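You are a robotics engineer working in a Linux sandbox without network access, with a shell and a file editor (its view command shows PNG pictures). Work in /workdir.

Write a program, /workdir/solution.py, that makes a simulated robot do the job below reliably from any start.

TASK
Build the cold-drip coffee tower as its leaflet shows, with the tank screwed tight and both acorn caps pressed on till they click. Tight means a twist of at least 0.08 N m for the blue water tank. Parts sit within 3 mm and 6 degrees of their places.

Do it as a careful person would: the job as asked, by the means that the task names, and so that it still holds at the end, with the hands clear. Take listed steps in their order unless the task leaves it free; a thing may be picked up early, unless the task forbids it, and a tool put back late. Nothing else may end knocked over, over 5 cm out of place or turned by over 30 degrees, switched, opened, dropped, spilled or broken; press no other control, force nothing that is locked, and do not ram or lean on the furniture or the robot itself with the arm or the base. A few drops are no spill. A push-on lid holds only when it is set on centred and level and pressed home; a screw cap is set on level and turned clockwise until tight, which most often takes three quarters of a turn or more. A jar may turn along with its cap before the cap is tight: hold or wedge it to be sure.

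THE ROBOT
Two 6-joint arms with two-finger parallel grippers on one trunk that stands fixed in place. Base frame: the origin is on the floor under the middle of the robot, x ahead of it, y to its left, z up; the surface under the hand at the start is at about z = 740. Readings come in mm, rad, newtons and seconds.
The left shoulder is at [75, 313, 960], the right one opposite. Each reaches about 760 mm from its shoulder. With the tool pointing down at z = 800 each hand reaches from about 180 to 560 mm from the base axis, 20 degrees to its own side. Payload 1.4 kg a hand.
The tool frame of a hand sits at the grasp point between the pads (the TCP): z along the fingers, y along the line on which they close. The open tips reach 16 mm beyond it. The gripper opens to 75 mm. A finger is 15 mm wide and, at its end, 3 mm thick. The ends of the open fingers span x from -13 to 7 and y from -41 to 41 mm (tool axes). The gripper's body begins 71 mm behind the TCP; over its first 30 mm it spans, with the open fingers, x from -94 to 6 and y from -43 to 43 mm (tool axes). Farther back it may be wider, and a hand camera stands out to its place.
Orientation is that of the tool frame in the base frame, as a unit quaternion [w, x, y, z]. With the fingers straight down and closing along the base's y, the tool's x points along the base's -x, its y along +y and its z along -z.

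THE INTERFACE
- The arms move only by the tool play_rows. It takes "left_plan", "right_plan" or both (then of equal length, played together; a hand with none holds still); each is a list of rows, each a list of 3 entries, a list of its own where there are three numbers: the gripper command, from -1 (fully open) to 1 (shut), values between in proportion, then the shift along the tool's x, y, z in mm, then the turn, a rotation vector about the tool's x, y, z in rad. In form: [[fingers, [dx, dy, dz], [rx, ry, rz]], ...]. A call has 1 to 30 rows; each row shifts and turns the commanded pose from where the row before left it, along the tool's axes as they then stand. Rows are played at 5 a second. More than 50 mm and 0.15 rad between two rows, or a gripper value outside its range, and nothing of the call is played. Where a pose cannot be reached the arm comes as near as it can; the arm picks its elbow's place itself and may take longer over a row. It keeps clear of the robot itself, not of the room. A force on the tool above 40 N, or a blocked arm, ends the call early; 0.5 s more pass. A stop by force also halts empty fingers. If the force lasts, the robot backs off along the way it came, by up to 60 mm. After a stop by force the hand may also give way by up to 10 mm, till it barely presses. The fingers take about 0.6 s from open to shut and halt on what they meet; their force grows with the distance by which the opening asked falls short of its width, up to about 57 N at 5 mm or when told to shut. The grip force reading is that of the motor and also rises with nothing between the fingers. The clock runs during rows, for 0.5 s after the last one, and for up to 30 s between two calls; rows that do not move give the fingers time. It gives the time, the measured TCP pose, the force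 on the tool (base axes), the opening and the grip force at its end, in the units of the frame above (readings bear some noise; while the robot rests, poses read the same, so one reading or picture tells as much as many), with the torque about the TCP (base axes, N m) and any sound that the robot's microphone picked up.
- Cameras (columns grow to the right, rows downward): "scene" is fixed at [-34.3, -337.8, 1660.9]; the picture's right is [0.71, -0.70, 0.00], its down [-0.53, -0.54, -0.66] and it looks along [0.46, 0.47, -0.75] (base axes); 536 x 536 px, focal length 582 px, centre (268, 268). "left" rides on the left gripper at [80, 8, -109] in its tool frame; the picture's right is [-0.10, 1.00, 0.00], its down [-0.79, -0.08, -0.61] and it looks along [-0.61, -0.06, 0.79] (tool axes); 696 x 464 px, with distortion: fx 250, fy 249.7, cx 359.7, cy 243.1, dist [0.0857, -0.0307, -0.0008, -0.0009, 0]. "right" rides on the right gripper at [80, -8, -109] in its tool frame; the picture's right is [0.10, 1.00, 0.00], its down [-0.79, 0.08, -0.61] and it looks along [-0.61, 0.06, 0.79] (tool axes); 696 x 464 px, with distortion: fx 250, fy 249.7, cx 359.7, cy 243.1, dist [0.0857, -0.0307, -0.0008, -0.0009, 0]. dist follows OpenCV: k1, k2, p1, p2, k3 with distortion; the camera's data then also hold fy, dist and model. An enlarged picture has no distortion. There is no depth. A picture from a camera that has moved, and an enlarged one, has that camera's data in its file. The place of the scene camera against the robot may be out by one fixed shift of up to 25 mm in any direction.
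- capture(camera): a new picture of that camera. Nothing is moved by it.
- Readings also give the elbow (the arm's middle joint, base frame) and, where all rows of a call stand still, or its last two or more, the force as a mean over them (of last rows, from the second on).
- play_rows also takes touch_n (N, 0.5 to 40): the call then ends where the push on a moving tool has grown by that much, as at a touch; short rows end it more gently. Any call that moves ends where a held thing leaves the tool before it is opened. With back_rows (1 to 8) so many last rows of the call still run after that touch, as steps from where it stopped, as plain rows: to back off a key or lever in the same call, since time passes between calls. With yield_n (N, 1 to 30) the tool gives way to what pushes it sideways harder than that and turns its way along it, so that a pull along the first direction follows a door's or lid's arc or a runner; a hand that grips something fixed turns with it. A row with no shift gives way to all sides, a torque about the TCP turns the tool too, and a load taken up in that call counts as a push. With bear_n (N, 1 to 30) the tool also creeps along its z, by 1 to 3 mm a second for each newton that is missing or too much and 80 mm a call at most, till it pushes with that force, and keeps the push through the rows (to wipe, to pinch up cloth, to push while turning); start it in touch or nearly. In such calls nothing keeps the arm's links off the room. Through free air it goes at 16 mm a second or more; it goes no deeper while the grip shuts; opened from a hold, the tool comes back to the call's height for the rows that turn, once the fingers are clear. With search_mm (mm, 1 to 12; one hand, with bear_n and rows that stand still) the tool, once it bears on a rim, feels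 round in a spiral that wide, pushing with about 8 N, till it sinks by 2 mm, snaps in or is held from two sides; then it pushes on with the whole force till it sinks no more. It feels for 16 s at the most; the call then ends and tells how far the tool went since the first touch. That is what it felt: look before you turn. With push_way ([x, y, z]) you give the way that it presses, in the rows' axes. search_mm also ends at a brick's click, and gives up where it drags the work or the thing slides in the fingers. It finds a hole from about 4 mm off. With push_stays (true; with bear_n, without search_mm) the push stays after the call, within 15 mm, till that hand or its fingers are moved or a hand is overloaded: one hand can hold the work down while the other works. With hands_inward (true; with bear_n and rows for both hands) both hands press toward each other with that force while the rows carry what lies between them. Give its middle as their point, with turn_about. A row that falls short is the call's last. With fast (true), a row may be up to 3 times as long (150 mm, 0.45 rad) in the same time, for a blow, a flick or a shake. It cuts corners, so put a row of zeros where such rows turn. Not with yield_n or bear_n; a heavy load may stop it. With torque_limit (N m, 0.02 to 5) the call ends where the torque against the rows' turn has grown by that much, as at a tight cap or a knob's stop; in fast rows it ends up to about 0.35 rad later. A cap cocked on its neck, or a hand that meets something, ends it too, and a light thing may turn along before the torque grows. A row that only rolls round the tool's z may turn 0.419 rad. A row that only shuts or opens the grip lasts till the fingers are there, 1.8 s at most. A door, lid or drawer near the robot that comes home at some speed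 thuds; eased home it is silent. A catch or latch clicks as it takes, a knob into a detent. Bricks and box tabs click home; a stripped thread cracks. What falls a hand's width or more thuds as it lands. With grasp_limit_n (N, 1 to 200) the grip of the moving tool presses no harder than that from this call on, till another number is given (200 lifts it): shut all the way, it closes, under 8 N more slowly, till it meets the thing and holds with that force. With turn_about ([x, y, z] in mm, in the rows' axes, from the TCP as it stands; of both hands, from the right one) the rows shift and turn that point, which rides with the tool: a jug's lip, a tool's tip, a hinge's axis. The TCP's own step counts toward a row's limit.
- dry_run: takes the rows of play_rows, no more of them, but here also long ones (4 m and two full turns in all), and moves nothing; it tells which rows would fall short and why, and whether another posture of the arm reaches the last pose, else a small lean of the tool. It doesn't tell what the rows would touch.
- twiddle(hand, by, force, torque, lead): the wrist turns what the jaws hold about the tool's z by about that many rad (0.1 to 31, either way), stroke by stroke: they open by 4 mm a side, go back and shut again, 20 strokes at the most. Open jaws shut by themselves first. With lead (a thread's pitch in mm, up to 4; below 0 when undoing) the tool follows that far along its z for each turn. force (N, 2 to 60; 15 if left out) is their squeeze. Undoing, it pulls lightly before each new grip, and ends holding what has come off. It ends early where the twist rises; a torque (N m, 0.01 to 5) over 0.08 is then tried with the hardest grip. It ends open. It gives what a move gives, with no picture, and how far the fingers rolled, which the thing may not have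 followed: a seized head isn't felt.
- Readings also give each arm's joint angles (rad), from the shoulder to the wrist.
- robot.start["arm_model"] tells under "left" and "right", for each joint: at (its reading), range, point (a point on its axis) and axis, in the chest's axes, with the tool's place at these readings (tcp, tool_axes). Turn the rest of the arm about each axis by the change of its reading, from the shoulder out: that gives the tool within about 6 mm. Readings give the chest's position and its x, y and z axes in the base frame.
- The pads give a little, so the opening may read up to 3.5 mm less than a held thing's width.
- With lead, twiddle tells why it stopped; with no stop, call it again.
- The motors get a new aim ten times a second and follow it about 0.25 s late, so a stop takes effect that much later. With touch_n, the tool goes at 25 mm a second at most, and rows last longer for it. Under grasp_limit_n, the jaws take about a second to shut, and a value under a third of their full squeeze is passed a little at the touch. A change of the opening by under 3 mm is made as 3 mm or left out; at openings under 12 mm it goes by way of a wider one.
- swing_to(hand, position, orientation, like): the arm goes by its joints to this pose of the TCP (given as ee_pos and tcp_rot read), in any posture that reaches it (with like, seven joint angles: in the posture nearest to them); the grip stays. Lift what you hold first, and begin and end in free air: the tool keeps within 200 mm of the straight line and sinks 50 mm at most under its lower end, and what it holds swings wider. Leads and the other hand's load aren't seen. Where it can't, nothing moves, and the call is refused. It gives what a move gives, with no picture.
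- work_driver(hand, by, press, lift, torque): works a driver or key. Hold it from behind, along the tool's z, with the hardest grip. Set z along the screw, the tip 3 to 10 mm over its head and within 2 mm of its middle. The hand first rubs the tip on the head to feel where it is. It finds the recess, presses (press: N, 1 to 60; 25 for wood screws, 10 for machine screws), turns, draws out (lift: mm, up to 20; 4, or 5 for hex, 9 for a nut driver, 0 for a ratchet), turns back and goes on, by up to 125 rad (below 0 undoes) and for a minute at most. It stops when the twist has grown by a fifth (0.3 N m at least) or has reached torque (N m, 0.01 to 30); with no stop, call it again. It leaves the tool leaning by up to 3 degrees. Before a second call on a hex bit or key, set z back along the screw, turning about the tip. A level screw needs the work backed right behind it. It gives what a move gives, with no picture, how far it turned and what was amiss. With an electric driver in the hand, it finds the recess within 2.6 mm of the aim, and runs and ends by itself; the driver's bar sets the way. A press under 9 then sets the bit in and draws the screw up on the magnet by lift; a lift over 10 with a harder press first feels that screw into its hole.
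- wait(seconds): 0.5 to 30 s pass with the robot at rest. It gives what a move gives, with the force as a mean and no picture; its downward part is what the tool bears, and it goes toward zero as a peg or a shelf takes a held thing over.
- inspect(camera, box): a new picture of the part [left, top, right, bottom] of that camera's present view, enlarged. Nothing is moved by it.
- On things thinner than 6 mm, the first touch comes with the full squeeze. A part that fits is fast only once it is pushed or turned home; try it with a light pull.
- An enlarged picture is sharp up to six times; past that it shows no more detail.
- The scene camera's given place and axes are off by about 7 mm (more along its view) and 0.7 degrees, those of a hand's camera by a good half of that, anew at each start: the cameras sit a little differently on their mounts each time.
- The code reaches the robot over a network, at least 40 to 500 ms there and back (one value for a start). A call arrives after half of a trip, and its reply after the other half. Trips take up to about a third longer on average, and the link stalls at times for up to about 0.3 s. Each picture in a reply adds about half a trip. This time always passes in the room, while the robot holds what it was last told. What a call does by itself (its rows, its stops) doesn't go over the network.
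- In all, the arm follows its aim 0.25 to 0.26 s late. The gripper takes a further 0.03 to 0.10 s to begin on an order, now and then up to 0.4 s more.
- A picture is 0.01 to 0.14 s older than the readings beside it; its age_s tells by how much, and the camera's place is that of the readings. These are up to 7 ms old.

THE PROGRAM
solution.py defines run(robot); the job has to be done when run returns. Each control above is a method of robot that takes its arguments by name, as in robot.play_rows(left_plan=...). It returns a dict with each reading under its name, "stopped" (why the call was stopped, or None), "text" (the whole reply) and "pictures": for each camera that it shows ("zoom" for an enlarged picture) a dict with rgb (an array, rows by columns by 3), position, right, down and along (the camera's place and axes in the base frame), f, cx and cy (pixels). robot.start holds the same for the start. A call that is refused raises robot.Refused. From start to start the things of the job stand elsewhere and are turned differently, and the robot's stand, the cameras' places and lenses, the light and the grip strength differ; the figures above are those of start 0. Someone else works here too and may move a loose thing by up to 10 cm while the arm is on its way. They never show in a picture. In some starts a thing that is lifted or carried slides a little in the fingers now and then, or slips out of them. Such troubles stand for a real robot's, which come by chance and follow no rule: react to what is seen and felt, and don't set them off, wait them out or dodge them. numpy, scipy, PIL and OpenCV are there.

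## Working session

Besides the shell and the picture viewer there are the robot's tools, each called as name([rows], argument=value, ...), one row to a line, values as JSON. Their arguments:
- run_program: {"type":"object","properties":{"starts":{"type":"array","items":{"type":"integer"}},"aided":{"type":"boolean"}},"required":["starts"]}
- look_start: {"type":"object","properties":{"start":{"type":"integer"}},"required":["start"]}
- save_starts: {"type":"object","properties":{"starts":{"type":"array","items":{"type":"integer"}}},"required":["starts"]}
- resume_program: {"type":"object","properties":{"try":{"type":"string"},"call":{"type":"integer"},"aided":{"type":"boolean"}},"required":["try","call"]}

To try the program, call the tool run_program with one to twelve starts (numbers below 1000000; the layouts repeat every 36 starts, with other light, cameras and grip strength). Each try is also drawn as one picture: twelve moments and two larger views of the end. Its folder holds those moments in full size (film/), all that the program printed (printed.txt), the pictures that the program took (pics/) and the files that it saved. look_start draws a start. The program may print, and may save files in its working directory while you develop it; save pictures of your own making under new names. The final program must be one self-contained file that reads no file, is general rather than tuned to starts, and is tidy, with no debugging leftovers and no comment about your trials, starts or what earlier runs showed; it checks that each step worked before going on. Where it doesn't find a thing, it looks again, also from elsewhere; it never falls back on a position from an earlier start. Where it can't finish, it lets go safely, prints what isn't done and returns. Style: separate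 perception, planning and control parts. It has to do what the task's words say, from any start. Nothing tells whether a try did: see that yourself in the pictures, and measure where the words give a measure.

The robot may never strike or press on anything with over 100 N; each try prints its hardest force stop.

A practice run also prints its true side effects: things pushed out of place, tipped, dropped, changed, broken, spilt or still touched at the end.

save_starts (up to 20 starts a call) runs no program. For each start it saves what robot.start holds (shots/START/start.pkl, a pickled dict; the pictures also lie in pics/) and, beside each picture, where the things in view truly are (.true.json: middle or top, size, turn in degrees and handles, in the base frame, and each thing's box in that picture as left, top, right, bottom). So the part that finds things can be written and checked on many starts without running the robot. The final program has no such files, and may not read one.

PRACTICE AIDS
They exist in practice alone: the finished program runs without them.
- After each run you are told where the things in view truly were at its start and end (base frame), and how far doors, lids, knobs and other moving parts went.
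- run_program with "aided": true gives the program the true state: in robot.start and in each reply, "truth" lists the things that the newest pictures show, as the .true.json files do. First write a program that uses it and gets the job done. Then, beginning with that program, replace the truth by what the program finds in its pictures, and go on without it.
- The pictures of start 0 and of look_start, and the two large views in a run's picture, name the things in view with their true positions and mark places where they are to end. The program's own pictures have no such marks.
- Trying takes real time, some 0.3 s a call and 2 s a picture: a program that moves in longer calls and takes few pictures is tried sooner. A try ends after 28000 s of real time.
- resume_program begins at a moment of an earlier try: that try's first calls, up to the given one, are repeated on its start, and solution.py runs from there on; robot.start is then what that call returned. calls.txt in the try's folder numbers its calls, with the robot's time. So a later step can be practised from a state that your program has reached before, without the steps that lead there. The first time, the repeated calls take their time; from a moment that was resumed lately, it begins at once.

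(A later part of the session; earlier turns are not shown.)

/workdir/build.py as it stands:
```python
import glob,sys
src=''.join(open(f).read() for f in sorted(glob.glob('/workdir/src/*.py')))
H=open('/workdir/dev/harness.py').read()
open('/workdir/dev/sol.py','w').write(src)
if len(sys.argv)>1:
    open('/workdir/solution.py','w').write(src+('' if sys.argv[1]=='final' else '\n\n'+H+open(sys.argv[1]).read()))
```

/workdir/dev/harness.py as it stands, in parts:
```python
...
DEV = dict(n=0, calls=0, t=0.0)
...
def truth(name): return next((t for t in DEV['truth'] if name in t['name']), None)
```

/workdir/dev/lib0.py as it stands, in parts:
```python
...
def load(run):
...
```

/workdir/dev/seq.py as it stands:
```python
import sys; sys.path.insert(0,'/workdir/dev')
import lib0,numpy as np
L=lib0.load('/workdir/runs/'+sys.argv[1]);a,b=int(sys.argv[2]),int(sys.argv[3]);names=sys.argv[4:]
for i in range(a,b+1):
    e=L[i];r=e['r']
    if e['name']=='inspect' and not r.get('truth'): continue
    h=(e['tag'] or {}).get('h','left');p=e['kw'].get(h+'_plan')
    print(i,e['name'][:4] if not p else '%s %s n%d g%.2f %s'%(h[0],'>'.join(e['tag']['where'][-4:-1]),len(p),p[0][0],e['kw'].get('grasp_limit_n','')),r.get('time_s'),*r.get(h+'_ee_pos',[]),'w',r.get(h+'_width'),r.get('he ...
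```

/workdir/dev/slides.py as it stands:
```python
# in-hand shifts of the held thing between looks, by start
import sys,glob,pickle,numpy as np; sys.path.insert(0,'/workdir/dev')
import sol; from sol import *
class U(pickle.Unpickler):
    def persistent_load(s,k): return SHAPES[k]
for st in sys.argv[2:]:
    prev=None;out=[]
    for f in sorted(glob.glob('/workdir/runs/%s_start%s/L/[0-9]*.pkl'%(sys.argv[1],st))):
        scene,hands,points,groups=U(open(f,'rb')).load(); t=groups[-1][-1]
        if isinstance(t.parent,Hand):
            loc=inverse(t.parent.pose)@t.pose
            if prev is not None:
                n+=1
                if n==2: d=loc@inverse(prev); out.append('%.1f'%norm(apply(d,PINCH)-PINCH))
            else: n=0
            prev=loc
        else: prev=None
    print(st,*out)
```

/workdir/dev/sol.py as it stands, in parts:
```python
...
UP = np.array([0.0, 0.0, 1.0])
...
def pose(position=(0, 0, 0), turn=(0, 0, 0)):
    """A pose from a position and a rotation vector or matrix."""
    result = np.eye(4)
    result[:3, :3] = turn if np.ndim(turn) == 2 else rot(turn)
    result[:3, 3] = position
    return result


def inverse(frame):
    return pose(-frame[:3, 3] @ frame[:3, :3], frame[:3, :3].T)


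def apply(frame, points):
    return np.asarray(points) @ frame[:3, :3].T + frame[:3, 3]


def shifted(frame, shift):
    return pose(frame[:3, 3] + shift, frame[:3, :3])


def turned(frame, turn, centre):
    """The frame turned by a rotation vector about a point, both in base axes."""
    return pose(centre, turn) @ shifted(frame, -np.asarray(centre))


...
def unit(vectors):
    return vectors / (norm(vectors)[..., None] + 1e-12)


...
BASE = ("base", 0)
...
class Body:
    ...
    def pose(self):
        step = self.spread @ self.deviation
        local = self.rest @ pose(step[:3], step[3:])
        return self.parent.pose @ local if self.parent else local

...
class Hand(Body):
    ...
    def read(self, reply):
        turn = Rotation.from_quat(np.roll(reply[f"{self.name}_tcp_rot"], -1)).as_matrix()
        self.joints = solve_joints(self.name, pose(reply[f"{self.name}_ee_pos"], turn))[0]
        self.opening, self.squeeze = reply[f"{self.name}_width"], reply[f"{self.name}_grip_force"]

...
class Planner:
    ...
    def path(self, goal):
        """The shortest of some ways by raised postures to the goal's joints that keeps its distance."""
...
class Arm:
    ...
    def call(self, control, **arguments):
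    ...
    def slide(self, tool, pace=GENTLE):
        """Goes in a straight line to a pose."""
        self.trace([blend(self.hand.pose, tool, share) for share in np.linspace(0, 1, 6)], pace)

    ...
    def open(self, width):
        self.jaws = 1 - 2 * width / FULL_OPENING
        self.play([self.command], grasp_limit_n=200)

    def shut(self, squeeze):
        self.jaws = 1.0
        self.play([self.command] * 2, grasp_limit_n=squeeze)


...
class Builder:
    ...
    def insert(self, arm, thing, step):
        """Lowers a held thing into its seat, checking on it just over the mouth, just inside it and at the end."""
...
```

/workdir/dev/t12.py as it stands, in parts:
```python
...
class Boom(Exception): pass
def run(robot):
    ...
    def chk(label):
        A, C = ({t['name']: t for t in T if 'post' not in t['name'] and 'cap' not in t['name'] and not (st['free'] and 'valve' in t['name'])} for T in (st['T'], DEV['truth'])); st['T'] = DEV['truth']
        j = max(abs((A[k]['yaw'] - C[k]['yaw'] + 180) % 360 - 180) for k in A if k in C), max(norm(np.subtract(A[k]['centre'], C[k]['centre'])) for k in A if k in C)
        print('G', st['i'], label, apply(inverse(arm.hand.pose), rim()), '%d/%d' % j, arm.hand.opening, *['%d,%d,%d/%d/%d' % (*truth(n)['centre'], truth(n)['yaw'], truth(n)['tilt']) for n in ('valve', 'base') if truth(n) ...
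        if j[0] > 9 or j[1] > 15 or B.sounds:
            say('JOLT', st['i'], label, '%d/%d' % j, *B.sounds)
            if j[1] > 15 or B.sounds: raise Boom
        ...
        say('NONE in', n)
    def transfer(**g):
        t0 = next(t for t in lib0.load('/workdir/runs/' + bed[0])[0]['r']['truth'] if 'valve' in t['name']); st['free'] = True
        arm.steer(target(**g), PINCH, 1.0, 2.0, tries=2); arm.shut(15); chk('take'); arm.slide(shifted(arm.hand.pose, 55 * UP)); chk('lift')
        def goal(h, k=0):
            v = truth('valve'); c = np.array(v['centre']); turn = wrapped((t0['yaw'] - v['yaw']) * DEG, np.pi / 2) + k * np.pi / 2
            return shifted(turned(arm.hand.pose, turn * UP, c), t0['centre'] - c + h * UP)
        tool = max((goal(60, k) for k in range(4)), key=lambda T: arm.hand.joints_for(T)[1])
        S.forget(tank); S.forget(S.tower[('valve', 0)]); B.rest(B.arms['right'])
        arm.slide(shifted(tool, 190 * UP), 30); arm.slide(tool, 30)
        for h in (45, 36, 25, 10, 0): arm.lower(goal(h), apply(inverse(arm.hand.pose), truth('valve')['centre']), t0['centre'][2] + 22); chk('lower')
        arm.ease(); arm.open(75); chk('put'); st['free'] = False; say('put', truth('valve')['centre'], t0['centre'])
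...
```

run_program(starts=[54,52,17,13,14,11,4,0], aided=true)

```text
start 54: the program ran to its end; ended at 669 s after 415 calls; force stops 0; side effects: none; picture: runs/068_start54/film.png
truly, at the start (base frame, mm): tower base middle [563.0, 202.0, 753.0], turned -118.0 degrees; cork pad middle [372.0, 606.0, 756.0], turned -123.0 degrees; small carafe middle [345.0, 517.0, 770.0], turned -95.0 degrees; carafe funnel middle [365.0, 393.0, 750.0], turned -83.0 degrees; two-pin post middle [621.0, 12.0, 809.0], turned -86.0 degrees; two-pin post middle [625.0, -48.0, 809.0], turned -86.0 degrees; round-hole shelf middle [493.0, 477.0, 757.0], turned -77.0 degrees; brass collar middle [412.0, 312.0, 747.0], turned -100.0 degrees; amber brew cup middle [370.0, 220.0, 770.0], turned -97.0 degrees; stemmed filter middle [414.0, 136.0, 765.0], turned -88.0 degrees; drip dish middle [383.0, 56.0, 747.0], turned -94.0 degrees; socket post middle [629.0, -108.0, 798.0], turned -86.0 degrees; socket post middle [633.0, -168.0, 798.0], turned -86.0 degrees; square-hole shelf middle [584.0, 498.0, 757.0], turned -77.0 degrees; drip valve middle [507.0, -16.0, 772.0], turned -106.0 degrees; tank lid middle [460.0, -222.0, 752.0], turned -89.0 degrees
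truly, at the end (base frame, mm): tower base middle [563.0, 202.0, 753.0], turned -118.0 degrees; cork pad middle [372.0, 606.0, 756.0], turned -123.0 degrees; small carafe middle [345.0, 517.0, 770.0], turned -95.0 degrees; carafe funnel middle [365.0, 393.0, 750.0], turned -83.0 degrees; two-pin post middle [621.0, 12.0, 809.0], turned -86.0 degrees; two-pin post middle [625.0, -48.0, 809.0], turned -86.0 degrees; round-hole shelf middle [493.0, 477.0, 757.0], turned -77.0 degrees; brass collar middle [412.0, 312.0, 747.0], turned -100.0 degrees; amber brew cup middle [370.0, 220.0, 770.0], turned -97.0 degrees; stemmed filter middle [414.0, 136.0, 765.0], turned -88.0 degrees; drip dish middle [383.0, 56.0, 747.0], turned -94.0 degrees; socket post middle [629.0, -108.0, 798.0], turned -86.0 degrees; socket post middle [633.0, -168.0, 798.0], turned -86.0 degrees; square-hole shelf middle [584.0, 498.0, 757.0], turned -77.0 degrees; drip valve middle [507.0, -14.0, 772.0], turned -114.0 degrees; tank lid middle [460.0, -222.0, 752.0], turned -89.0 degrees
NONE
4.7 4.4 4.0 3.6 3.2 2.8 2.2

start 52: the program ran to its end; ended at 704 s after 409 calls; force stops 0; side effects: none; picture: runs/068_start52/film.png
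truly, at the start (base frame, mm): tower base middle [550.0, 194.0, 753.0], turned -92.0 degrees; cork pad middle [489.0, 622.0, 756.0], turned -104.0 degrees; small carafe middle [360.0, 509.0, 770.0], turned -105.0 degrees; carafe funnel middle [369.0, 425.0, 750.0], turned -84.0 degrees; two-pin post middle [647.0, 9.0, 809.0], turned -83.0 degrees; two-pin post middle [655.0, -51.0, 809.0], turned -83.0 degrees; round-hole shelf middle [480.0, 490.0, 757.0], turned -97.0 degrees; brass collar middle [396.0, 311.0, 747.0], turned -57.0 degrees; amber brew cup middle [443.0, 169.0, 770.0], turned -85.0 degrees; stemmed filter middle [317.0, 205.0, 765.0], turned -73.0 degrees; drip dish middle [355.0, 64.0, 747.0], turned -105.0 degrees; socket post middle [663.0, -110.0, 798.0], turned -83.0 degrees; socket post middle [670.0, -170.0, 798.0], turned -83.0 degrees; square-hole shelf middle [573.0, 478.0, 757.0], turned -97.0 degrees; drip valve middle [493.0, -9.0, 772.0], turned -83.0 degrees; tank lid middle [340.0, -165.0, 752.0], turned -56.0 degrees
truly, at the end (base frame, mm): tower base middle [550.0, 194.0, 753.0], turned -92.0 degrees; cork pad middle [489.0, 622.0, 756.0], turned -104.0 degrees; small carafe middle [360.0, 509.0, 770.0], turned -105.0 degrees; carafe funnel middle [369.0, 425.0, 750.0], turned -84.0 degrees; two-pin post middle [647.0, 9.0, 809.0], turned -83.0 degrees; two-pin post middle [655.0, -51.0, 809.0], turned -83.0 degrees; round-hole shelf middle [480.0, 490.0, 757.0], turned -97.0 degrees; brass collar middle [396.0, 311.0, 747.0], turned -57.0 degrees; amber brew cup middle [443.0, 169.0, 770.0], turned -85.0 degrees; stemmed filter middle [317.0, 205.0, 765.0], turned -73.0 degrees; drip dish middle [355.0, 64.0, 747.0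], turned -105.0 degrees; socket post middle [663.0, -110.0, 798.0], turned -83.0 degrees; socket post middle [670.0, -170.0, 798.0], turned -83.0 degrees; square-hole shelf middle [573.0, 478.0, 757.0], turned -97.0 degrees; drip valve middle [491.0, -9.0, 772.0], turned -90.0 degrees; tank lid middle [340.0, -165.0, 752.0], turned -56.0 degrees
NONE
4.8 4.4 3.9 3.5 3.1 2.6 2.0

start 17: the program ran to its end; ended at 811 s after 409 calls; force stops 0; side effects: none; picture: runs/068_start17/film.png
truly, at the start (base frame, mm): tower base middle [552.0, 209.0, 753.0], turned -73.0 degrees; cork pad middle [428.0, 612.0, 756.0], turned -80.0 degrees; small carafe middle [421.0, 496.0, 770.0], turned -73.0 degrees; carafe funnel middle [453.0, 409.0, 750.0], turned -67.0 degrees; two-pin post middle [671.0, 154.0, 809.0], turned -84.0 degrees; two-pin post middle [677.0, 94.0, 809.0], turned -84.0 degrees; round-hole shelf middle [602.0, 418.0, 757.0], turned -73.0 degrees; brass collar middle [428.0, 320.0, 747.0], turned -86.0 degrees; amber brew cup middle [428.0, 209.0, 770.0], turned -87.0 degrees; stemmed filter middle [412.0, 119.0, 765.0], turned -94.0 degrees; drip dish middle [427.0, 38.0, 747.0], turned -83.0 degrees; socket post middle [683.0, 34.0, 798.0], turned -84.0 degrees; socket post middle [690.0, -26.0, 798.0], turned -84.0 degrees; square-hole shelf middle [691.0, 445.0, 757.0], turned -73.0 degrees; drip valve middle [546.0, 40.0, 772.0], turned -109.0 degrees; tank lid middle [506.0, -183.0, 752.0], turned -53.0 degrees
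truly, at the end (base frame, mm): tower base middle [552.0, 209.0, 753.0], turned -73.0 degrees; cork pad middle [428.0, 612.0, 756.0], turned -80.0 degrees; small carafe middle [421.0, 496.0, 770.0], turned -73.0 degrees; carafe funnel middle [453.0, 409.0, 750.0], turned -67.0 degrees; two-pin post middle [671.0, 154.0, 809.0], turned -84.0 degrees; two-pin post middle [677.0, 94.0, 809.0], turned -84.0 degrees; round-hole shelf middle [602.0, 418.0, 757.0], turned -73.0 degrees; brass collar middle [428.0, 320.0, 747.0], turned -86.0 degrees; amber brew cup middle [428.0, 209.0, 770.0], turned -87.0 degrees; stemmed filter middle [412.0, 119.0, 765.0], turned -94.0 degrees; drip dish middle [427.0, 38.0, 747.0], turned -83.0 degrees; socket post middle [683.0, 34.0, 798.0], turned -84.0 degrees; socket post middle [690.0, -26.0, 798.0], turned -84.0 degrees; square-hole shelf middle [691.0, 445.0, 757.0], turned -73.0 degrees; drip valve middle [545.0, 40.0, 772.0], turned -115.0 degrees; tank lid middle [506.0, -183.0, 752.0], turned -53.0 degrees
NONE
4.9 4.4 3.9 3.5 3.2 2.8 2.1

start 13: the program ran to its end; ended at 775 s after 408 calls; force stops 0; side effects: none; picture: runs/068_start13/film.png
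truly, at the start (base frame, mm): tower base middle [515.0, 208.0, 753.0], turned -127.0 degrees; cork pad middle [444.0, 622.0, 756.0], turned -126.0 degrees; small carafe middle [383.0, 512.0, 770.0], turned -107.0 degrees; carafe funnel middle [331.0, 383.0, 750.0], turned -109.0 degrees; two-pin post middle [690.0, 45.0, 809.0], turned -85.0 degrees; two-pin post middle [696.0, -15.0, 809.0], turned -85.0 degrees; round-hole shelf middle [500.0, 482.0, 757.0], turned -93.0 degrees; brass collar middle [354.0, 297.0, 747.0], turned -61.0 degrees; amber brew cup middle [336.0, 195.0, 770.0], turned -93.0 degrees; stemmed filter middle [375.0, 135.0, 765.0], turned -90.0 degrees; drip dish middle [356.0, 65.0, 747.0], turned -113.0 degrees; socket post middle [701.0, -74.0, 798.0], turned -85.0 degrees; socket post middle [707.0, -134.0, 798.0], turned -85.0 degrees; square-hole shelf middle [593.0, 476.0, 757.0], turned -93.0 degrees; drip valve middle [488.0, 2.0, 772.0], turned -89.0 degrees; tank lid middle [402.0, -197.0, 752.0], turned -101.0 degrees
truly, at the end (base frame, mm): tower base middle [515.0, 208.0, 753.0], turned -127.0 degrees; cork pad middle [444.0, 622.0, 756.0], turned -126.0 degrees; small carafe middle [383.0, 512.0, 770.0], turned -107.0 degrees; carafe funnel middle [331.0, 383.0, 750.0], turned -109.0 degrees; two-pin post middle [690.0, 45.0, 809.0], turned -85.0 degrees; two-pin post middle [696.0, -15.0, 809.0], turned -85.0 degrees; round-hole shelf middle [500.0, 482.0, 757.0], turned -93.0 degrees; brass collar middle [354.0, 297.0, 747.0], turned -61.0 degrees; amber brew cup middle [336.0, 195.0, 770.0], turned -93.0 degrees; stemmed filter middle [375.0, 135.0, 765.0], turned -90.0 degrees; drip dish middle [356.0, 65.0,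 747.0], turned -113.0 degrees; socket post middle [701.0, -74.0, 798.0], turned -85.0 degrees; socket post middle [707.0, -134.0, 798.0], turned -85.0 degrees; square-hole shelf middle [593.0, 476.0, 757.0], turned -93.0 degrees; drip valve middle [485.0, 4.0, 772.0], turned -97.0 degrees; tank lid middle [402.0, -197.0, 752.0], turned -101.0 degrees
NONE
4.8 4.4 4.0 3.6 3.2 2.8 2.1

start 14: the program ran to its end; ended at 674 s after 399 calls; force stops 0; side effects: none; picture: runs/068_start14/film.png
truly, at the start (base frame, mm): tower base middle [546.0, 242.0, 753.0], turned -119.0 degrees; cork pad middle [389.0, 606.0, 756.0], turned -113.0 degrees; small carafe middle [378.0, 509.0, 770.0], turned -104.0 degrees; carafe funnel middle [364.0, 405.0, 750.0], turned -113.0 degrees; two-pin post middle [729.0, 15.0, 809.0], turned -118.0 degrees; two-pin post middle [701.0, -38.0, 809.0], turned -118.0 degrees; round-hole shelf middle [543.0, 511.0, 757.0], turned -112.0 degrees; brass collar middle [388.0, 302.0, 747.0], turned -88.0 degrees; amber brew cup middle [346.0, 208.0, 770.0], turned -67.0 degrees; stemmed filter middle [393.0, 138.0, 765.0], turned -87.0 degrees; drip dish middle [333.0, 50.0, 747.0], turned -72.0 degrees; socket post middle [673.0, -92.0, 798.0], turned -118.0 degrees; socket post middle [645.0, -145.0, 798.0], turned -118.0 degrees; square-hole shelf middle [629.0, 476.0, 757.0], turned -112.0 degrees; drip valve middle [494.0, 58.0, 772.0], turned -81.0 degrees; tank lid middle [528.0, -168.0, 752.0], turned -130.0 degrees
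truly, at the end (base frame, mm): tower base middle [546.0, 242.0, 753.0], turned -119.0 degrees; cork pad middle [389.0, 606.0, 756.0], turned -113.0 degrees; small carafe middle [378.0, 509.0, 770.0], turned -104.0 degrees; carafe funnel middle [364.0, 405.0, 750.0], turned -113.0 degrees; two-pin post middle [729.0, 15.0, 809.0], turned -118.0 degrees; two-pin post middle [701.0, -38.0, 809.0], turned -118.0 degrees; round-hole shelf middle [543.0, 511.0, 757.0], turned -112.0 degrees; brass collar middle [388.0, 302.0, 747.0], turned -88.0 degrees; amber brew cup middle [346.0, 208.0, 770.0], turned -67.0 degrees; stemmed filter middle [393.0, 138.0, 765.0], turned -87.0 degrees; drip dish middle [333.0, 50.0, 747.0], turned -72.0 degrees; socket post middle [673.0, -92.0, 798.0], turned -118.0 degrees; socket post middle [645.0, -145.0, 798.0], turned -118.0 degrees; square-hole shelf middle [629.0, 476.0, 757.0], turned -112.0 degrees; drip valve middle [492.0, 58.0, 772.0], turned -87.0 degrees; tank lid middle [528.0, -168.0, 752.0], turned -130.0 degrees
NONE
4.8 4.4 4.0 3.7 3.2 2.9 2.3

start 11: the program ran to its end; ended at 756 s after 401 calls; force stops 0; side effects: none; picture: runs/068_start11/film.png
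truly, at the start (base frame, mm): tower base middle [489.0, 236.0, 753.0], turned -80.0 degrees; cork pad middle [335.0, 590.0, 756.0], turned -102.0 degrees; small carafe middle [411.0, 484.0, 770.0], turned -107.0 degrees; carafe funnel middle [447.0, 376.0, 750.0], turned -91.0 degrees; two-pin post middle [639.0, 146.0, 809.0], turned -93.0 degrees; two-pin post middle [636.0, 86.0, 809.0], turned -93.0 degrees; round-hole shelf middle [532.0, 468.0, 757.0], turned -100.0 degrees; brass collar middle [330.0, 331.0, 747.0], turned -103.0 degrees; amber brew cup middle [363.0, 213.0, 770.0], turned -105.0 degrees; stemmed filter middle [375.0, 134.0, 765.0], turned -86.0 degrees; drip dish middle [395.0, 37.0, 747.0], turned -99.0 degrees; socket post middle [633.0, 27.0, 798.0], turned -93.0 degrees; socket post middle [629.0, -33.0, 798.0], turned -93.0 degrees; square-hole shelf middle [624.0, 451.0, 757.0], turned -100.0 degrees; drip valve middle [487.0, 66.0, 772.0], turned -98.0 degrees; tank lid middle [421.0, -220.0, 752.0], turned -102.0 degrees
truly, at the end (base frame, mm): tower base middle [489.0, 236.0, 753.0], turned -80.0 degrees; cork pad middle [335.0, 590.0, 756.0], turned -102.0 degrees; small carafe middle [411.0, 484.0, 770.0], turned -107.0 degrees; carafe funnel middle [447.0, 376.0, 750.0], turned -91.0 degrees; two-pin post middle [639.0, 146.0, 809.0], turned -93.0 degrees; two-pin post middle [636.0, 86.0, 809.0], turned -93.0 degrees; round-hole shelf middle [532.0, 468.0, 757.0], turned -100.0 degrees; brass collar middle [330.0, 331.0, 747.0], turned -103.0 degrees; amber brew cup middle [363.0, 213.0, 770.0], turned -105.0 degrees; stemmed filter middle [375.0, 134.0, 765.0], turned -86.0 degrees; drip dish middle [395.0, 37.0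, 747.0], turned -99.0 degrees; socket post middle [633.0, 27.0, 798.0], turned -93.0 degrees; socket post middle [629.0, -33.0, 798.0], turned -93.0 degrees; square-hole shelf middle [624.0, 451.0, 757.0], turned -100.0 degrees; drip valve middle [487.0, 67.0, 772.0], turned -105.0 degrees; tank lid middle [421.0, -220.0, 752.0], turned -102.0 degrees
NONE
4.8 4.3 3.9 3.5 3.1 2.8 2.1

start 4: the program ran to its end; ended at 673 s after 412 calls; force stops 0; side effects: none; picture: runs/068_start4/film.png
truly, at the start (base frame, mm): tower base middle [548.0, 220.0, 753.0], turned -74.0 degrees; cork pad middle [417.0, 631.0, 756.0], turned -73.0 degrees; small carafe middle [385.0, 510.0, 770.0], turned -91.0 degrees; carafe funnel middle [459.0, 420.0, 750.0], turned -58.0 degrees; two-pin post middle [751.0, 21.0, 809.0], turned -109.0 degrees; two-pin post middle [732.0, -36.0, 809.0], turned -109.0 degrees; round-hole shelf middle [547.0, 471.0, 757.0], turned -85.0 degrees; brass collar middle [406.0, 336.0, 747.0], turned -94.0 degrees; amber brew cup middle [422.0, 246.0, 770.0], turned -60.0 degrees; stemmed filter middle [388.0, 176.0, 765.0], turned -92.0 degrees; drip dish middle [438.0, 42.0, 747.0], turned -75.0 degrees; socket post middle [713.0, -93.0, 798.0], turned -109.0 degrees; socket post middle [693.0, -150.0, 798.0], turned -109.0 degrees; square-hole shelf middle [639.0, 479.0, 757.0], turned -85.0 degrees; drip valve middle [515.0, 30.0, 772.0], turned -88.0 degrees; tank lid middle [408.0, -87.0, 752.0], turned -128.0 degrees
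truly, at the end (base frame, mm): tower base middle [548.0, 220.0, 753.0], turned -74.0 degrees; cork pad middle [417.0, 631.0, 756.0], turned -73.0 degrees; small carafe middle [385.0, 510.0, 770.0], turned -91.0 degrees; carafe funnel middle [459.0, 420.0, 750.0], turned -58.0 degrees; two-pin post middle [751.0, 21.0, 809.0], turned -109.0 degrees; two-pin post middle [732.0, -36.0, 809.0], turned -109.0 degrees; round-hole shelf middle [547.0, 471.0, 757.0], turned -85.0 degrees; brass collar middle [406.0, 336.0, 747.0], turned -94.0 degrees; amber brew cup middle [422.0, 246.0, 770.0], turned -60.0 degrees; stemmed filter middle [388.0, 176.0, 765.0], turned -92.0 degrees; drip dish middle [438.0, 42.0, 747.0], turned -75.0 degrees; socket post middle [713.0, -93.0, 798.0], turned -109.0 degrees; socket post middle [693.0, -150.0, 798.0], turned -109.0 degrees; square-hole shelf middle [639.0, 479.0, 757.0], turned -85.0 degrees; drip valve middle [514.0, 31.0, 772.0], turned -94.0 degrees; tank lid middle [408.0, -87.0, 752.0], turned -128.0 degrees
NONE
4.7 4.4 3.9 3.5 3.2 2.7 2.1

start 0: the program ran to its end; ended at 694 s after 395 calls; force stops 0; side effects: none; picture: runs/068_start0/film.png
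truly, at the start (base frame, mm): tower base middle [523.0, 222.0, 753.0], turned -66.0 degrees; cork pad middle [420.0, 593.0, 756.0], turned -96.0 degrees; small carafe middle [368.0, 492.0, 770.0], turned -67.0 degrees; carafe funnel middle [342.0, 392.0, 750.0], turned -96.0 degrees; two-pin post middle [631.0, 4.0, 809.0], turned -111.0 degrees; two-pin post middle [609.0, -52.0, 809.0], turned -111.0 degrees; round-hole shelf middle [485.0, 425.0, 757.0], turned -89.0 degrees; brass collar middle [362.0, 315.0, 747.0], turned -90.0 degrees; amber brew cup middle [352.0, 217.0, 770.0], turned -115.0 degrees; stemmed filter middle [356.0, 146.0, 765.0], turned -86.0 degrees; drip dish middle [349.0, 64.0, 747.0], turned -58.0 degrees; socket post middle [587.0, -108.0, 798.0], turned -111.0 degrees; socket post middle [565.0, -164.0, 798.0], turned -111.0 degrees; square-hole shelf middle [578.0, 427.0, 757.0], turned -89.0 degrees; drip valve middle [459.0, 64.0, 772.0], turned -81.0 degrees; tank lid middle [383.0, -138.0, 752.0], turned -125.0 degrees
truly, at the end (base frame, mm): tower base middle [523.0, 222.0, 753.0], turned -66.0 degrees; cork pad middle [420.0, 593.0, 756.0], turned -96.0 degrees; small carafe middle [368.0, 492.0, 770.0], turned -67.0 degrees; carafe funnel middle [342.0, 392.0, 750.0], turned -96.0 degrees; two-pin post middle [631.0, 4.0, 809.0], turned -111.0 degrees; two-pin post middle [609.0, -52.0, 809.0], turned -111.0 degrees; round-hole shelf middle [485.0, 425.0, 757.0], turned -89.0 degrees; brass collar middle [362.0, 315.0, 747.0], turned -90.0 degrees; amber brew cup middle [352.0, 217.0, 770.0], turned -115.0 degrees; stemmed filter middle [356.0, 146.0, 765.0], turned -86.0 degrees; drip dish middle [349.0, 64.0, 747.0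], turned -58.0 degrees; socket post middle [587.0, -108.0, 798.0], turned -111.0 degrees; socket post middle [565.0, -164.0, 798.0], turned -111.0 degrees; square-hole shelf middle [578.0, 427.0, 757.0], turned -89.0 degrees; drip valve middle [458.0, 65.0, 772.0], turned -87.0 degrees; tank lid middle [383.0, -138.0, 752.0], turned -125.0 degrees
NONE
4.7 4.4 3.9 3.6 3.1 2.3 2.0
```

```bash
cd /workdir; python3 build.py; timeout 280 python3 dev/slides.py 051 1 2 4 8 7 14 13 17 5 9 2>&1 | cut -c1-150 & timeout 280 python3 dev/slides.py 053 36 39 51 55 42 46 52 54 2>&1 | cut -c1-150; wait
```

```text
36 0.6 0.2 0.1 2.4 1.9 0.4 0.0 0.0 0.3 0.2 0.8 1.0 0.7 1.3 0.3 0.0 0.4 0.2
39 0.3 0.2 0.4 0.1 1.6 0.3 0.1 0.0 0.2 0.0 1.0 2.4 1.3 0.6 1.1 0.3 1.5 0.2
51 0.5 0.3 0.2 0.8 0.4 0.2 0.0 0.1 0.2 0.1 0.2 0.4 0.2 1.1 0.3 0.2 0.9 0.2
55 0.6 0.2 0.3 1.3 1.1 0.4 0.3 0.2 0.4 0.2 0.4 0.4 0.1 0.9 0.3 0.1 1.5
42 0.3 0.1 0.3 1.5 1.7 0.2 0.0 0.2 0.0 0.2 0.5 0.8 0.3 1.4 0.2 0.3 0.4 0.2
46 0.0 0.4 0.2 1.2 3.9 0.2 0.3 0.1 0.2 0.1 0.4 0.7 0.4 0.3 0.2 0.8 1.7 0.8
52 0.4 0.3 0.4 0.4 1.0 0.7 0.1 0.2 0.1 0.1 0.3 0.2 0.3 0.3 0.2 0.3 1.3
54 0.4 0.2 0.3 0.2 1.2 3.2 0.2 0.0 0.2 0.1 0.5 0.4 0.4 0.4 0.2 0.2 0.3
1 0.3 0.2 0.4 1.1 2.5 0.2 0.3 0.1 0.3 0.1 0.9 1.2 0.2 1.4 2.4 0.7 0.8 0.1
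2 0.4 0.2 0.3 0.7 1.2 0.3 0.1 0.1 0.2 0.0 0.5 1.0 0.3 0.5 0.9 0.2 1.2 0.0
4 0.3 0.2 0.3 0.4 0.3 0.2 0.3 0.0 0.6 0.1 0.5 0.8 0.4 0.5 0.5 0.7 0.4 1.2 0.1
8 0.3 0.2 0.2 0.6 0.6 0.1 0.2 0.1 0.3 0.1 0.5 0.4 0.1 0.8 0.6 0.0 0.6 0.3
7 0.4 0.2 0.2 0.5 1.3 0.2 0.3 0.0 0.3 0.0 0.2 24.0 0.5 0.8 1.0 0.6 0.1 0.0
14 0.3 0.2 0.3 0.2 0.3 0.3 0.1 0.1 0.5 0.1 0.6 0.1 0.4 0.7 0.8 0.8 0.5 0.7 0.3
13 0.3 0.2 0.3 0.4 0.3 0.2 0.2 0.1 0.7 0.4 0.3 0.4 0.3 0.4 1.3 0.1 1.7
17 0.4 0.1 0.1 0.3 1.6 0.1 0.2 0.1
5 0.4 0.2 0.4 0.8 0.5 0.2 0.3
9 0.6 0.2 0.5 0.6 2.2 5.7 0.3 0.2 0.5 0.1 1.1 3.0
```

```bash
cd /workdir && cat runs/068_*/out.txt | grep -E '^G .* move' | awk '{print $NF}' | sort | uniq -c; python3 dev/seq.py 064_start54 30 39 valve 2>&1 | cut -c1-160 | head; python3 - <<'E'
import sys; sys.path.insert(0,'/workdir/dev')
import lib0
L=lib0.load('/workdir/runs/064_start54')
for e in L[33:40]: r=e['r']; print(r['left_wrist_force'],r['left_moment'],r.get('heard'),r['left_width'])
E
```

```text
    432 0
    126 1
      2 2
30 l transfer>lower>nudge n1 g1.00  1296.9 503.0 -27.1 857.1 w 55.0  drip :507,-16,779/-106/4
31 l transfer>lower>nudge n1 g1.00  1297.8 503.7 -27.7 856.0 w 55.0  drip :508,-17,778/-106/4
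32 l transfer>lower>nudge n1 g1.00  1298.6 503.6 -28.1 855.2 w 55.0  drip :507,-17,777/-106/4
33 l transfer>lower>nudge n1 g1.00  1299.4 503.3 -27.5 850.9 w 55.0  drip :507,-16,773/-106/4
34 l transfer>lower>nudge n1 g1.00  1300.3 503.7 -27.8 850.6 w 55.0  drip :507,-17,773/-106/4
35 l transfer>lower>nudge n1 g1.00  1301.1 503.4 -28.0 850.5 w 55.0  drip :507,-17,773/-106/4
36 l transfer>lower>nudge n1 g1.00  1302.0 503.9 -27.4 850.0 w 55.0  drip :507,-17,773/-106/4
37 l transfer>ease>follow n3 g1.00  1303.3 504.5 -25.8 850.7 w 55.0  drip :507,-17,773/-106/4
38 l <module>>transfer>open n1 g-1.00 200 1304.3 504.4 -25.8 850.7 w 75.0  drip :417,-1,767/-103/90
39 l slide>trace>follow n16 g-1.00  1308.2 413.2 -6.0 843.3 w 75.0  drip :417,-1,767/-103/90
[-1.4, 1.5, 0.3] [0.03, 0.05, 0.0] None 55.0
[-2.4, 3.4, -0.5] [0.02, -0.03, -0.02] None 55.0
[-0.8, 1.6, 1.8] [0.05, 0.06, -0.01] None 55.0
[-5.9, 5.0, 1.8] [0.02, -0.03, -0.05] None 55.0
[-0.5, 0.3, -0.2] [-0.04, 0.0, 0.03] None 55.0
[-2.2, 1.9, -1.3] [-0.02, -0.01, 0.04] None 75.0
[3.8, -2.1, -0.7] [0.02, 0.04, 0.06] None 75.0
```

```bash
cd /workdir && python3 - <<'E'
p='/workdir/dev/t12.py'; s=open(p).read()
s=s.replace("chk('take'); arm.slide","chk('take'); top = apply(inverse(arm.hand.pose), truth('valve')['centre'] + 65 * UP); arm.slide")
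s=s.replace("return shifted(turned(arm.hand.pose, turn * UP, c), t0","return shifted(turned(arm.hand.pose, turn * UP + (v['tilt'] > 1) * np.cross(unit(apply(arm.hand.pose, top) - c), UP), c), t0")
open(p,'w').write(s)
E
python3 build.py dev/t12.py; echo "transfer(dh=-14); cycles(45)" > dev/variants.txt
```

```text
(no output)
```

resume_program(try="053_start54", call=970, aided=true)

```text
start 54: the program ran to its end; ended at 1310 s after 41 calls; force stops 0; side effects: none; picture: runs/069_start54/film.png
truly, at the start (base frame, mm): tower base middle [563.0, 202.0, 753.0], turned -118.0 degrees; cork pad middle [372.0, 606.0, 756.0], turned -123.0 degrees; small carafe middle [345.0, 517.0, 770.0], turned -95.0 degrees; carafe funnel middle [365.0, 393.0, 750.0], turned -83.0 degrees; two-pin post middle [621.0, 12.0, 809.0], turned -86.0 degrees; two-pin post middle [625.0, -48.0, 809.0], turned -86.0 degrees; round-hole shelf middle [493.0, 477.0, 757.0], turned -77.0 degrees; brass collar middle [412.0, 312.0, 747.0], turned -100.0 degrees; amber brew cup middle [370.0, 220.0, 770.0], turned -97.0 degrees; stemmed filter middle [414.0, 136.0, 765.0], turned -88.0 degrees; drip dish middle [383.0, 56.0, 747.0], turned -94.0 degrees; socket post middle [629.0, -108.0, 798.0], turned -86.0 degrees; socket post middle [633.0, -168.0, 798.0], turned -86.0 degrees; square-hole shelf middle [584.0, 498.0, 757.0], turned -77.0 degrees; drip valve middle [507.0, -16.0, 772.0], turned -106.0 degrees; tank lid middle [460.0, -222.0, 752.0], turned -89.0 degrees
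truly, at the end (base frame, mm): tower base middle [563.0, 202.0, 753.0], turned -118.0 degrees; small carafe middle [563.0, 203.0, 789.0], turned -144.0 degrees; carafe funnel middle [458.0, 306.0, 750.0], turned -55.0 degrees; two-pin post middle [532.0, 146.0, 813.0], turned -79.0 degrees; round-hole shelf middle [563.0, 202.0, 855.0], turned -119.0 degrees; brass collar middle [562.0, 202.0, 860.0], turned -111.0 degrees; amber brew cup middle [563.0, 203.0, 874.0], turned -95.0 degrees; stemmed filter middle [563.0, 203.0, 873.0], turned -61.0 degrees; drip dish middle [563.0, 203.0, 905.0], turned -69.0 degrees; socket post middle [593.0, 258.0, 912.0], turned -35.0 degrees; socket post middle [532.0, 146.0, 912.0], turned -48.0 degrees; square-hole shelf middle [562.0, 202.0, 951.0], turned -119.0 degrees; drip valve middle [532.0, -78.0, 793.0], turned -168.0 degrees; tank lid middle [460.0, -222.0, 752.0], turned -89.0 degrees; acorn cap middle [593.0, 258.0, 966.0], turned -62.0 degrees; acorn cap middle [532.0, 146.0, 966.0], turned -74.0 degrees
put [507.0, -17.0, 772.0] [507.0, -16.0, 772.0]
JOLT 0 open 56/68
```

```bash
cd /workdir; for r in 051_start13 053_start52 053_start54 053_start46 053_start42 051_start1 051_start2 051_start7 051_start14 053_start36; do echo == $r; awk "/STEP \('tank'/{f=1} f{print} /twists/&&f{n++} n==1{exit}" runs/$r/out.txt | grep -E 'look|lower' | tail -4 | sed -E 's/cpu.*off seat//; s/hand .*//' | cut -c1-170;  awk "/STEP \('tank'/{f=1} /twists/&&f{n++} n>=1&&/look.*tank/{print}" runs/$r/out.txt | sed -E 's/.*off seat \[(.*)\] tilt ([0-9.]*).*/\1/' | awk '{printf "%s ", $3}'; echo; done
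```

```text
== 051_start13
   lower 2 True -0.2,-0.6,4.9 -0.9,-0.3,2.2 -0.2,-0.4,0.4 rot [0.  0.3 0.1]
  look 118 c742 t1151  [-0.6 -0.1 16. ] tilt 0.3 
   lower 6 True -0.6,-0.1,10.8 -1.3,-0.0,7.6 0.1,0.2,7.6 -0.1,0.4,4.0 0.4,-0.2,3.7 0.7,-0.1,3.3 0.6,-0.0,-0.3 rot [ 0.   0.4 -0. ]
  look 119 c750 t1162  [-0.   0.1  4.6] tilt 1.0 
4.4 4. 3.5 3.1 2.7 2.2 1.7 2.3 -0.6 
== 053_start52
   lower 2 True -0.9,0.1,6.8 -0.2,-0.2,5.2 -0.6,0.6,0.1 rot [0.2 0.7 0.1]
  look 121 c848 t1124  [-0.5  0.4 14.9] tilt 0.5 
   lower 4 True -0.5,0.4,9.7 0.3,0.1,8.7 -0.6,-0.2,3.2 0.3,-0.8,2.4 -0.4,0.0,-0.4 rot [ 0.2  0.6 -0.1]
  look 122 c854 t1131  [0.3 0.1 4.6] tilt 0.7 
4.5 5.1 4.7 6.7 
== 053_start54
   lower 2 True -1.7,-0.5,2.4 -0.8,0.3,0.6 -0.2,0.4,-1.3 rot [-0.1  0.6  0.1]
  look 125 c861 t1078  [-1.  1.  9.] tilt 0.8 
   lower 4 True -1.0,1.0,3.8 -1.8,1.2,2.1 -0.5,0.3,1.4 0.5,0.2,1.3 -0.2,0.3,-2.1 rot [ 0.   0.6 -0. ]
  look 126 c867 t1084  [0.2 0.1 4.5] tilt 0.7 
4.5 4.2 3.7 3.2 2.8 2.4 3.7 3.7 2.3 3. 
== 053_start46
   lower 0 True -0.2,-0.1,-0.6 rot [0.1 1.  0. ]
  look 137 c1012 t1581  [ 0.9  0.  14.7] tilt 1.9 
   lower 4 True 0.9,0.0,9.5 -0.2,-0.3,7.7 -1.3,0.6,2.2 -1.1,0.4,0.7 0.4,-0.4,-0.0 rot [0.3 1.3 0.2]
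  look 138 c1018 t1591  [-0.   0.3  4.6] tilt 1.3 
4.3 3.9 3.4 4. 
== 053_start42
   lower 2 True -1.1,0.4,3.9 -1.6,0.0,2.6 0.2,-0.1,0.1 rot [ 0.   0.4 -0.1]
  look 119 c783 t988  [ 0.3  0.5 15.2] tilt 0.5 
   lower 3 True 0.3,0.5,10.0 -0.3,0.2,5.5 0.2,1.3,1.3 3.4,1.0,0.2 rot [0.2 0.3 0.2]
  look 120 c788 t994  [0.  0.6 4.6] tilt 3.5 
4.5 4. 3.7 3.4 3. 2.7 2.4 1.9 1.5 1.2 0.8 0.6 0.1 0.3 0.2 
== 051_start1
   lower 2 True 1.2,0.9,3.0 1.0,0.8,1.0 -0.3,0.5,-0.8 rot [-0.1  0.7  0.3]
  look 120 c759 t913  [ 0.   0.6 10.9] tilt 0.7 
   lower 3 True 0.0,0.6,5.7 0.3,-0.0,4.3 0.5,0.2,2.3 1.7,-0.3,-0.0 rot [-0.1  0.5 -0.1]
  look 121 c764 t918  [0.2 0.1 4.6] tilt 0.9 
4.5 4.1 3.7 3.3 2.8 2.4 1.9 1.4 1. 0.6 0.1 -0. 0. 
== 051_start2
   lower 2 True -2.2,-0.3,5.5 -1.2,-0.1,2.2 -0.7,-0.1,-3.2 rot [ 0.2  0.8 -0. ]
  look 120 c782 t931  [-0.4  1.6 12.3] tilt 0.8 
   lower 4 True -0.4,1.6,7.1 -0.2,1.1,6.6 0.2,0.7,6.1 0.5,0.4,3.2 0.8,0.0,0.2 rot [ 0.2  0.8 -0. ]
  look 121 c788 t937  [-0.1  0.2  4.6] tilt 1.8 
4.5 4.2 3.8 3.5 3. 2.7 2.2 1.9 1.6 1.1 0.7 0.3 0.1 0. 
== 051_start7
   lower 3 True 0.1,-1.2,6.7 -0.9,-0.0,3.4 0.0,0.1,2.0 -0.3,0.4,0.3 rot [-0.   0.3  0.1]
  look 118 c741 t1076  [-0.7  0.3 16. ] tilt 0.3 
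   lower 6 True -0.7,0.3,10.8 -0.3,0.5,10.7 0.2,-0.6,9.5 -0.3,0.3,4.6 -0.2,-0.4,2.7 -0.5,-0.5,1.7 -0.3,-0.4,-0.5 rot [0.1 0.6 0. ]
  look 119 c749 t1086  [ 0.3 -0.   4.6] tilt 0.4 
4.3 3.9 3.6 3.1 2.7 2.3 1.8 1.5 1. 0.6 0.2 -0. 0. 
== 051_start14
   lower 2 True -0.9,-0.9,4.2 -0.2,-1.6,0.8 0.9,-0.7,-2.2 rot [-0.2  0.8  0.1]
  look 128 c864 t1159  [ 0.9 -0.7  9.3] tilt 0.8 
   lower 2 True 0.9,-0.7,4.1 0.6,0.3,1.8 3.1,-0.2,-0.3 rot [0.  0.5 0. ]
  look 129 c868 t1164  [0.3 0.1 4.5] tilt 0.6 
4.5 4.2 3.8 3.4 3.1 2.7 2.3 1.9 1.6 1.2 0.9 0.5 0.2 0. -0.1 
== 053_start36
   lower 2 True 0.2,-1.0,5.1 -0.0,-1.1,0.6 0.5,-0.7,-2.7 rot [-0.1  0.6  0. ]
  look 122 c795 t1069  [ 0.2  1.2 11.3] tilt 0.7 
   lower 5 True 0.2,1.2,6.1 0.0,1.8,3.0 -0.2,1.2,2.9 -0.2,1.2,2.9 -0.2,1.0,3.0 0.4,0.5,-0.6 rot [0.1 0.8 0.3]
  look 123 c802 t1076  [0.1 0.  4.6] tilt 1.5 
4.3 4. 3.6 3.2 2.9 2.5 2.1 1.7 1.4 1. 0.6 0.2 0.1 0.2 
```

```bash
cd /workdir && grep -H -E "TEXT" runs/01[1-6]_*/out.txt runs/023_*/out.txt runs/04[589]_*/out.txt runs/05[013]_*/out.txt runs/068*/out.txt | grep -v -E "heard: (snap|click)'\]" | sed -E 's/runs\///; s/\/out.txt: *TEXT//' | cut -c1-130 | awk '{c[$1]++; if (c[$1]<=2) print}' | head -70
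```

```text
016_start11 645 stopped in row 8 (left hand): the held thing left the tool; the commanded pose is now the measured one ['stopped i
016_start7 1 None ['head pan, tilt: [0.356, 1.122]']
016_start7 2 None ['head pan, tilt: [0.356, 1.122]']
023_start0 982 None ['heard: pop']
023_start13 902 None ['heard: pop, thud, thud, thud, thud']
023_start13 905 None ['heard: thud, thud']
023_start14 101 stopped in row 8 (left hand): the held thing left the tool; the commanded pose is now the measured one ['stopped i
023_start14 933 stopped in row 1 (left hand): the force on the tool passed its limit at 40 N (the readings are from after the stop
023_start17 809 None ['heard: thud, thud, thud, thud']
023_start18 1037 None ['heard: pop, thud']
023_start3 992 None ['heard: pop']
023_start3 993 None ['heard: thud']
023_start4 1013 None ['heard: pop, thud']
023_start4 1016 None ['heard: thud']
023_start6 1036 None ['heard: pop']
023_start6 1048 None ['heard: thud']
023_start7 325 stopped in row 3 (left hand): the held thing left the tool; the commanded pose is now the measured one ['stopped in
023_start7 871 None ['heard: pop, thud, thud']
048_start0 608 stopped in row 1 (left hand): the force on the tool passed its limit at 40 N (the readings are from after the stop)
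048_start11 255 stopped in row 8 (left hand): the held thing left the tool; the commanded pose is now the measured one ['stopped i
048_start11 689 stopped in row 1 (left hand): the force on the tool passed its limit at 40 N (the readings are from after the stop
048_start14 338 stopped in row 6 (left hand): the held thing left the tool; the commanded pose is now the measured one ['stopped i
048_start4 537 stopped in row 2 (left hand): the held thing left the tool; the commanded pose is now the measured one ['stopped in
048_start47 431 stopped in row 1 (left hand): the force on the tool passed its limit at 40 N (the readings are from after the stop
048_start53 697 stopped in row 1 (left hand): the force on the tool passed its limit at 131 N (the readings are from after the sto
048_start6 438 stopped in row 1 (left hand): the force on the tool passed its limit at 40 N (the readings are from after the stop)
051_start13 863 stopped in row 4 (left hand): the held thing left the tool; the commanded pose is now the measured one ['heard: po
053_start46 445 stopped in row 6 (left hand): the held thing left the tool; the commanded pose is now the measured one ['stopped i
053_start46 864 stopped in row 1 (left hand): the force on the tool passed its limit at 40 N (the readings are from after the stop
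053_start54 976 None ['heard: thud, thud']
053_start54 977 None ['heard: thud']
053_start55 344 stopped in row 5 (left hand): the held thing left the tool; the commanded pose is now the measured one ['stopped i
053_start55 606 stopped in row 8 (left hand): the held thing left the tool; the commanded pose is now the measured one ['stopped i
```

```bash
cd /workdir && python3 - <<'E'
p='/workdir/dev/t12.py'; s=open(p).read()
s=s.replace("def transfer(**g):","def transfer(between=None, **g):").replace("chk('lift')\n","chk('lift')\n        if between: between(); B.sounds.clear(); st['T'] = DEV['truth']\n")
open(p,'w').write(s)
E
cat >> dev/acts.py <<'E'
def topple():
    top = arm.hand.pose; u = S.tower[BASE].pose[:3, 1]; u = u * np.sign(u[0])
    arm.shut(40); arm.slide(shifted(top, -75 * u)); arm.slide(shifted(top, -75 * u - 115 * UP)); arm.slide(shifted(top, 25 * u - 125 * UP), 8); arm.slide(shifted(top, -40 * u)); arm.call('wait', seconds=3)
E
python3 build.py dev/t12.py; echo "transfer(topple, dh=-14); cycles(45)" > dev/variants.txt
```

```text
(no output)
```

resume_program(try="053_start54", call=970, aided=true)

```text
start 54: the program ran to its end; ended at 1662 s after 266 calls; force stops 0; side effects: none; picture: runs/070_start54/film.png
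truly, at the start (base frame, mm): tower base middle [563.0, 202.0, 753.0], turned -118.0 degrees; cork pad middle [372.0, 606.0, 756.0], turned -123.0 degrees; small carafe middle [345.0, 517.0, 770.0], turned -95.0 degrees; carafe funnel middle [365.0, 393.0, 750.0], turned -83.0 degrees; two-pin post middle [621.0, 12.0, 809.0], turned -86.0 degrees; two-pin post middle [625.0, -48.0, 809.0], turned -86.0 degrees; round-hole shelf middle [493.0, 477.0, 757.0], turned -77.0 degrees; brass collar middle [412.0, 312.0, 747.0], turned -100.0 degrees; amber brew cup middle [370.0, 220.0, 770.0], turned -97.0 degrees; stemmed filter middle [414.0, 136.0, 765.0], turned -88.0 degrees; drip dish middle [383.0, 56.0, 747.0], turned -94.0 degrees; socket post middle [629.0, -108.0, 798.0], turned -86.0 degrees; socket post middle [633.0, -168.0, 798.0], turned -86.0 degrees; square-hole shelf middle [584.0, 498.0, 757.0], turned -77.0 degrees; drip valve middle [507.0, -16.0, 772.0], turned -106.0 degrees; tank lid middle [460.0, -222.0, 752.0], turned -89.0 degrees
truly, at the end (base frame, mm): tower base middle [563.0, 202.0, 753.0], turned -118.0 degrees; small carafe middle [563.0, 203.0, 789.0], turned -144.0 degrees; carafe funnel middle [458.0, 306.0, 750.0], turned -55.0 degrees; two-pin post middle [532.0, 146.0, 813.0], turned -85.0 degrees; round-hole shelf middle [563.0, 202.0, 855.0], turned -118.0 degrees; brass collar middle [563.0, 202.0, 861.0], turned -113.0 degrees; amber brew cup middle [563.0, 202.0, 874.0], turned -92.0 degrees; stemmed filter middle [563.0, 202.0, 873.0], turned -60.0 degrees; drip dish middle [563.0, 202.0, 906.0], turned -71.0 degrees; socket post middle [699.0, 180.0, 759.0], turned -94.0 degrees; socket post middle [629.0, 73.0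, 758.0], turned -93.0 degrees; square-hole shelf middle [632.0, 148.0, 764.0], turned -123.0 degrees; drip valve middle [485.0, -6.0, 772.0], turned -104.0 degrees; tank lid middle [460.0, -222.0, 752.0], turned -89.0 degrees; acorn cap middle [655.0, 210.0, 766.0], turned -115.0 degrees; acorn cap middle [585.0, 102.0, 766.0], turned -113.0 degrees
put [506.0, -17.0, 772.0] [507.0, -16.0, 772.0]
NONE in 45
```

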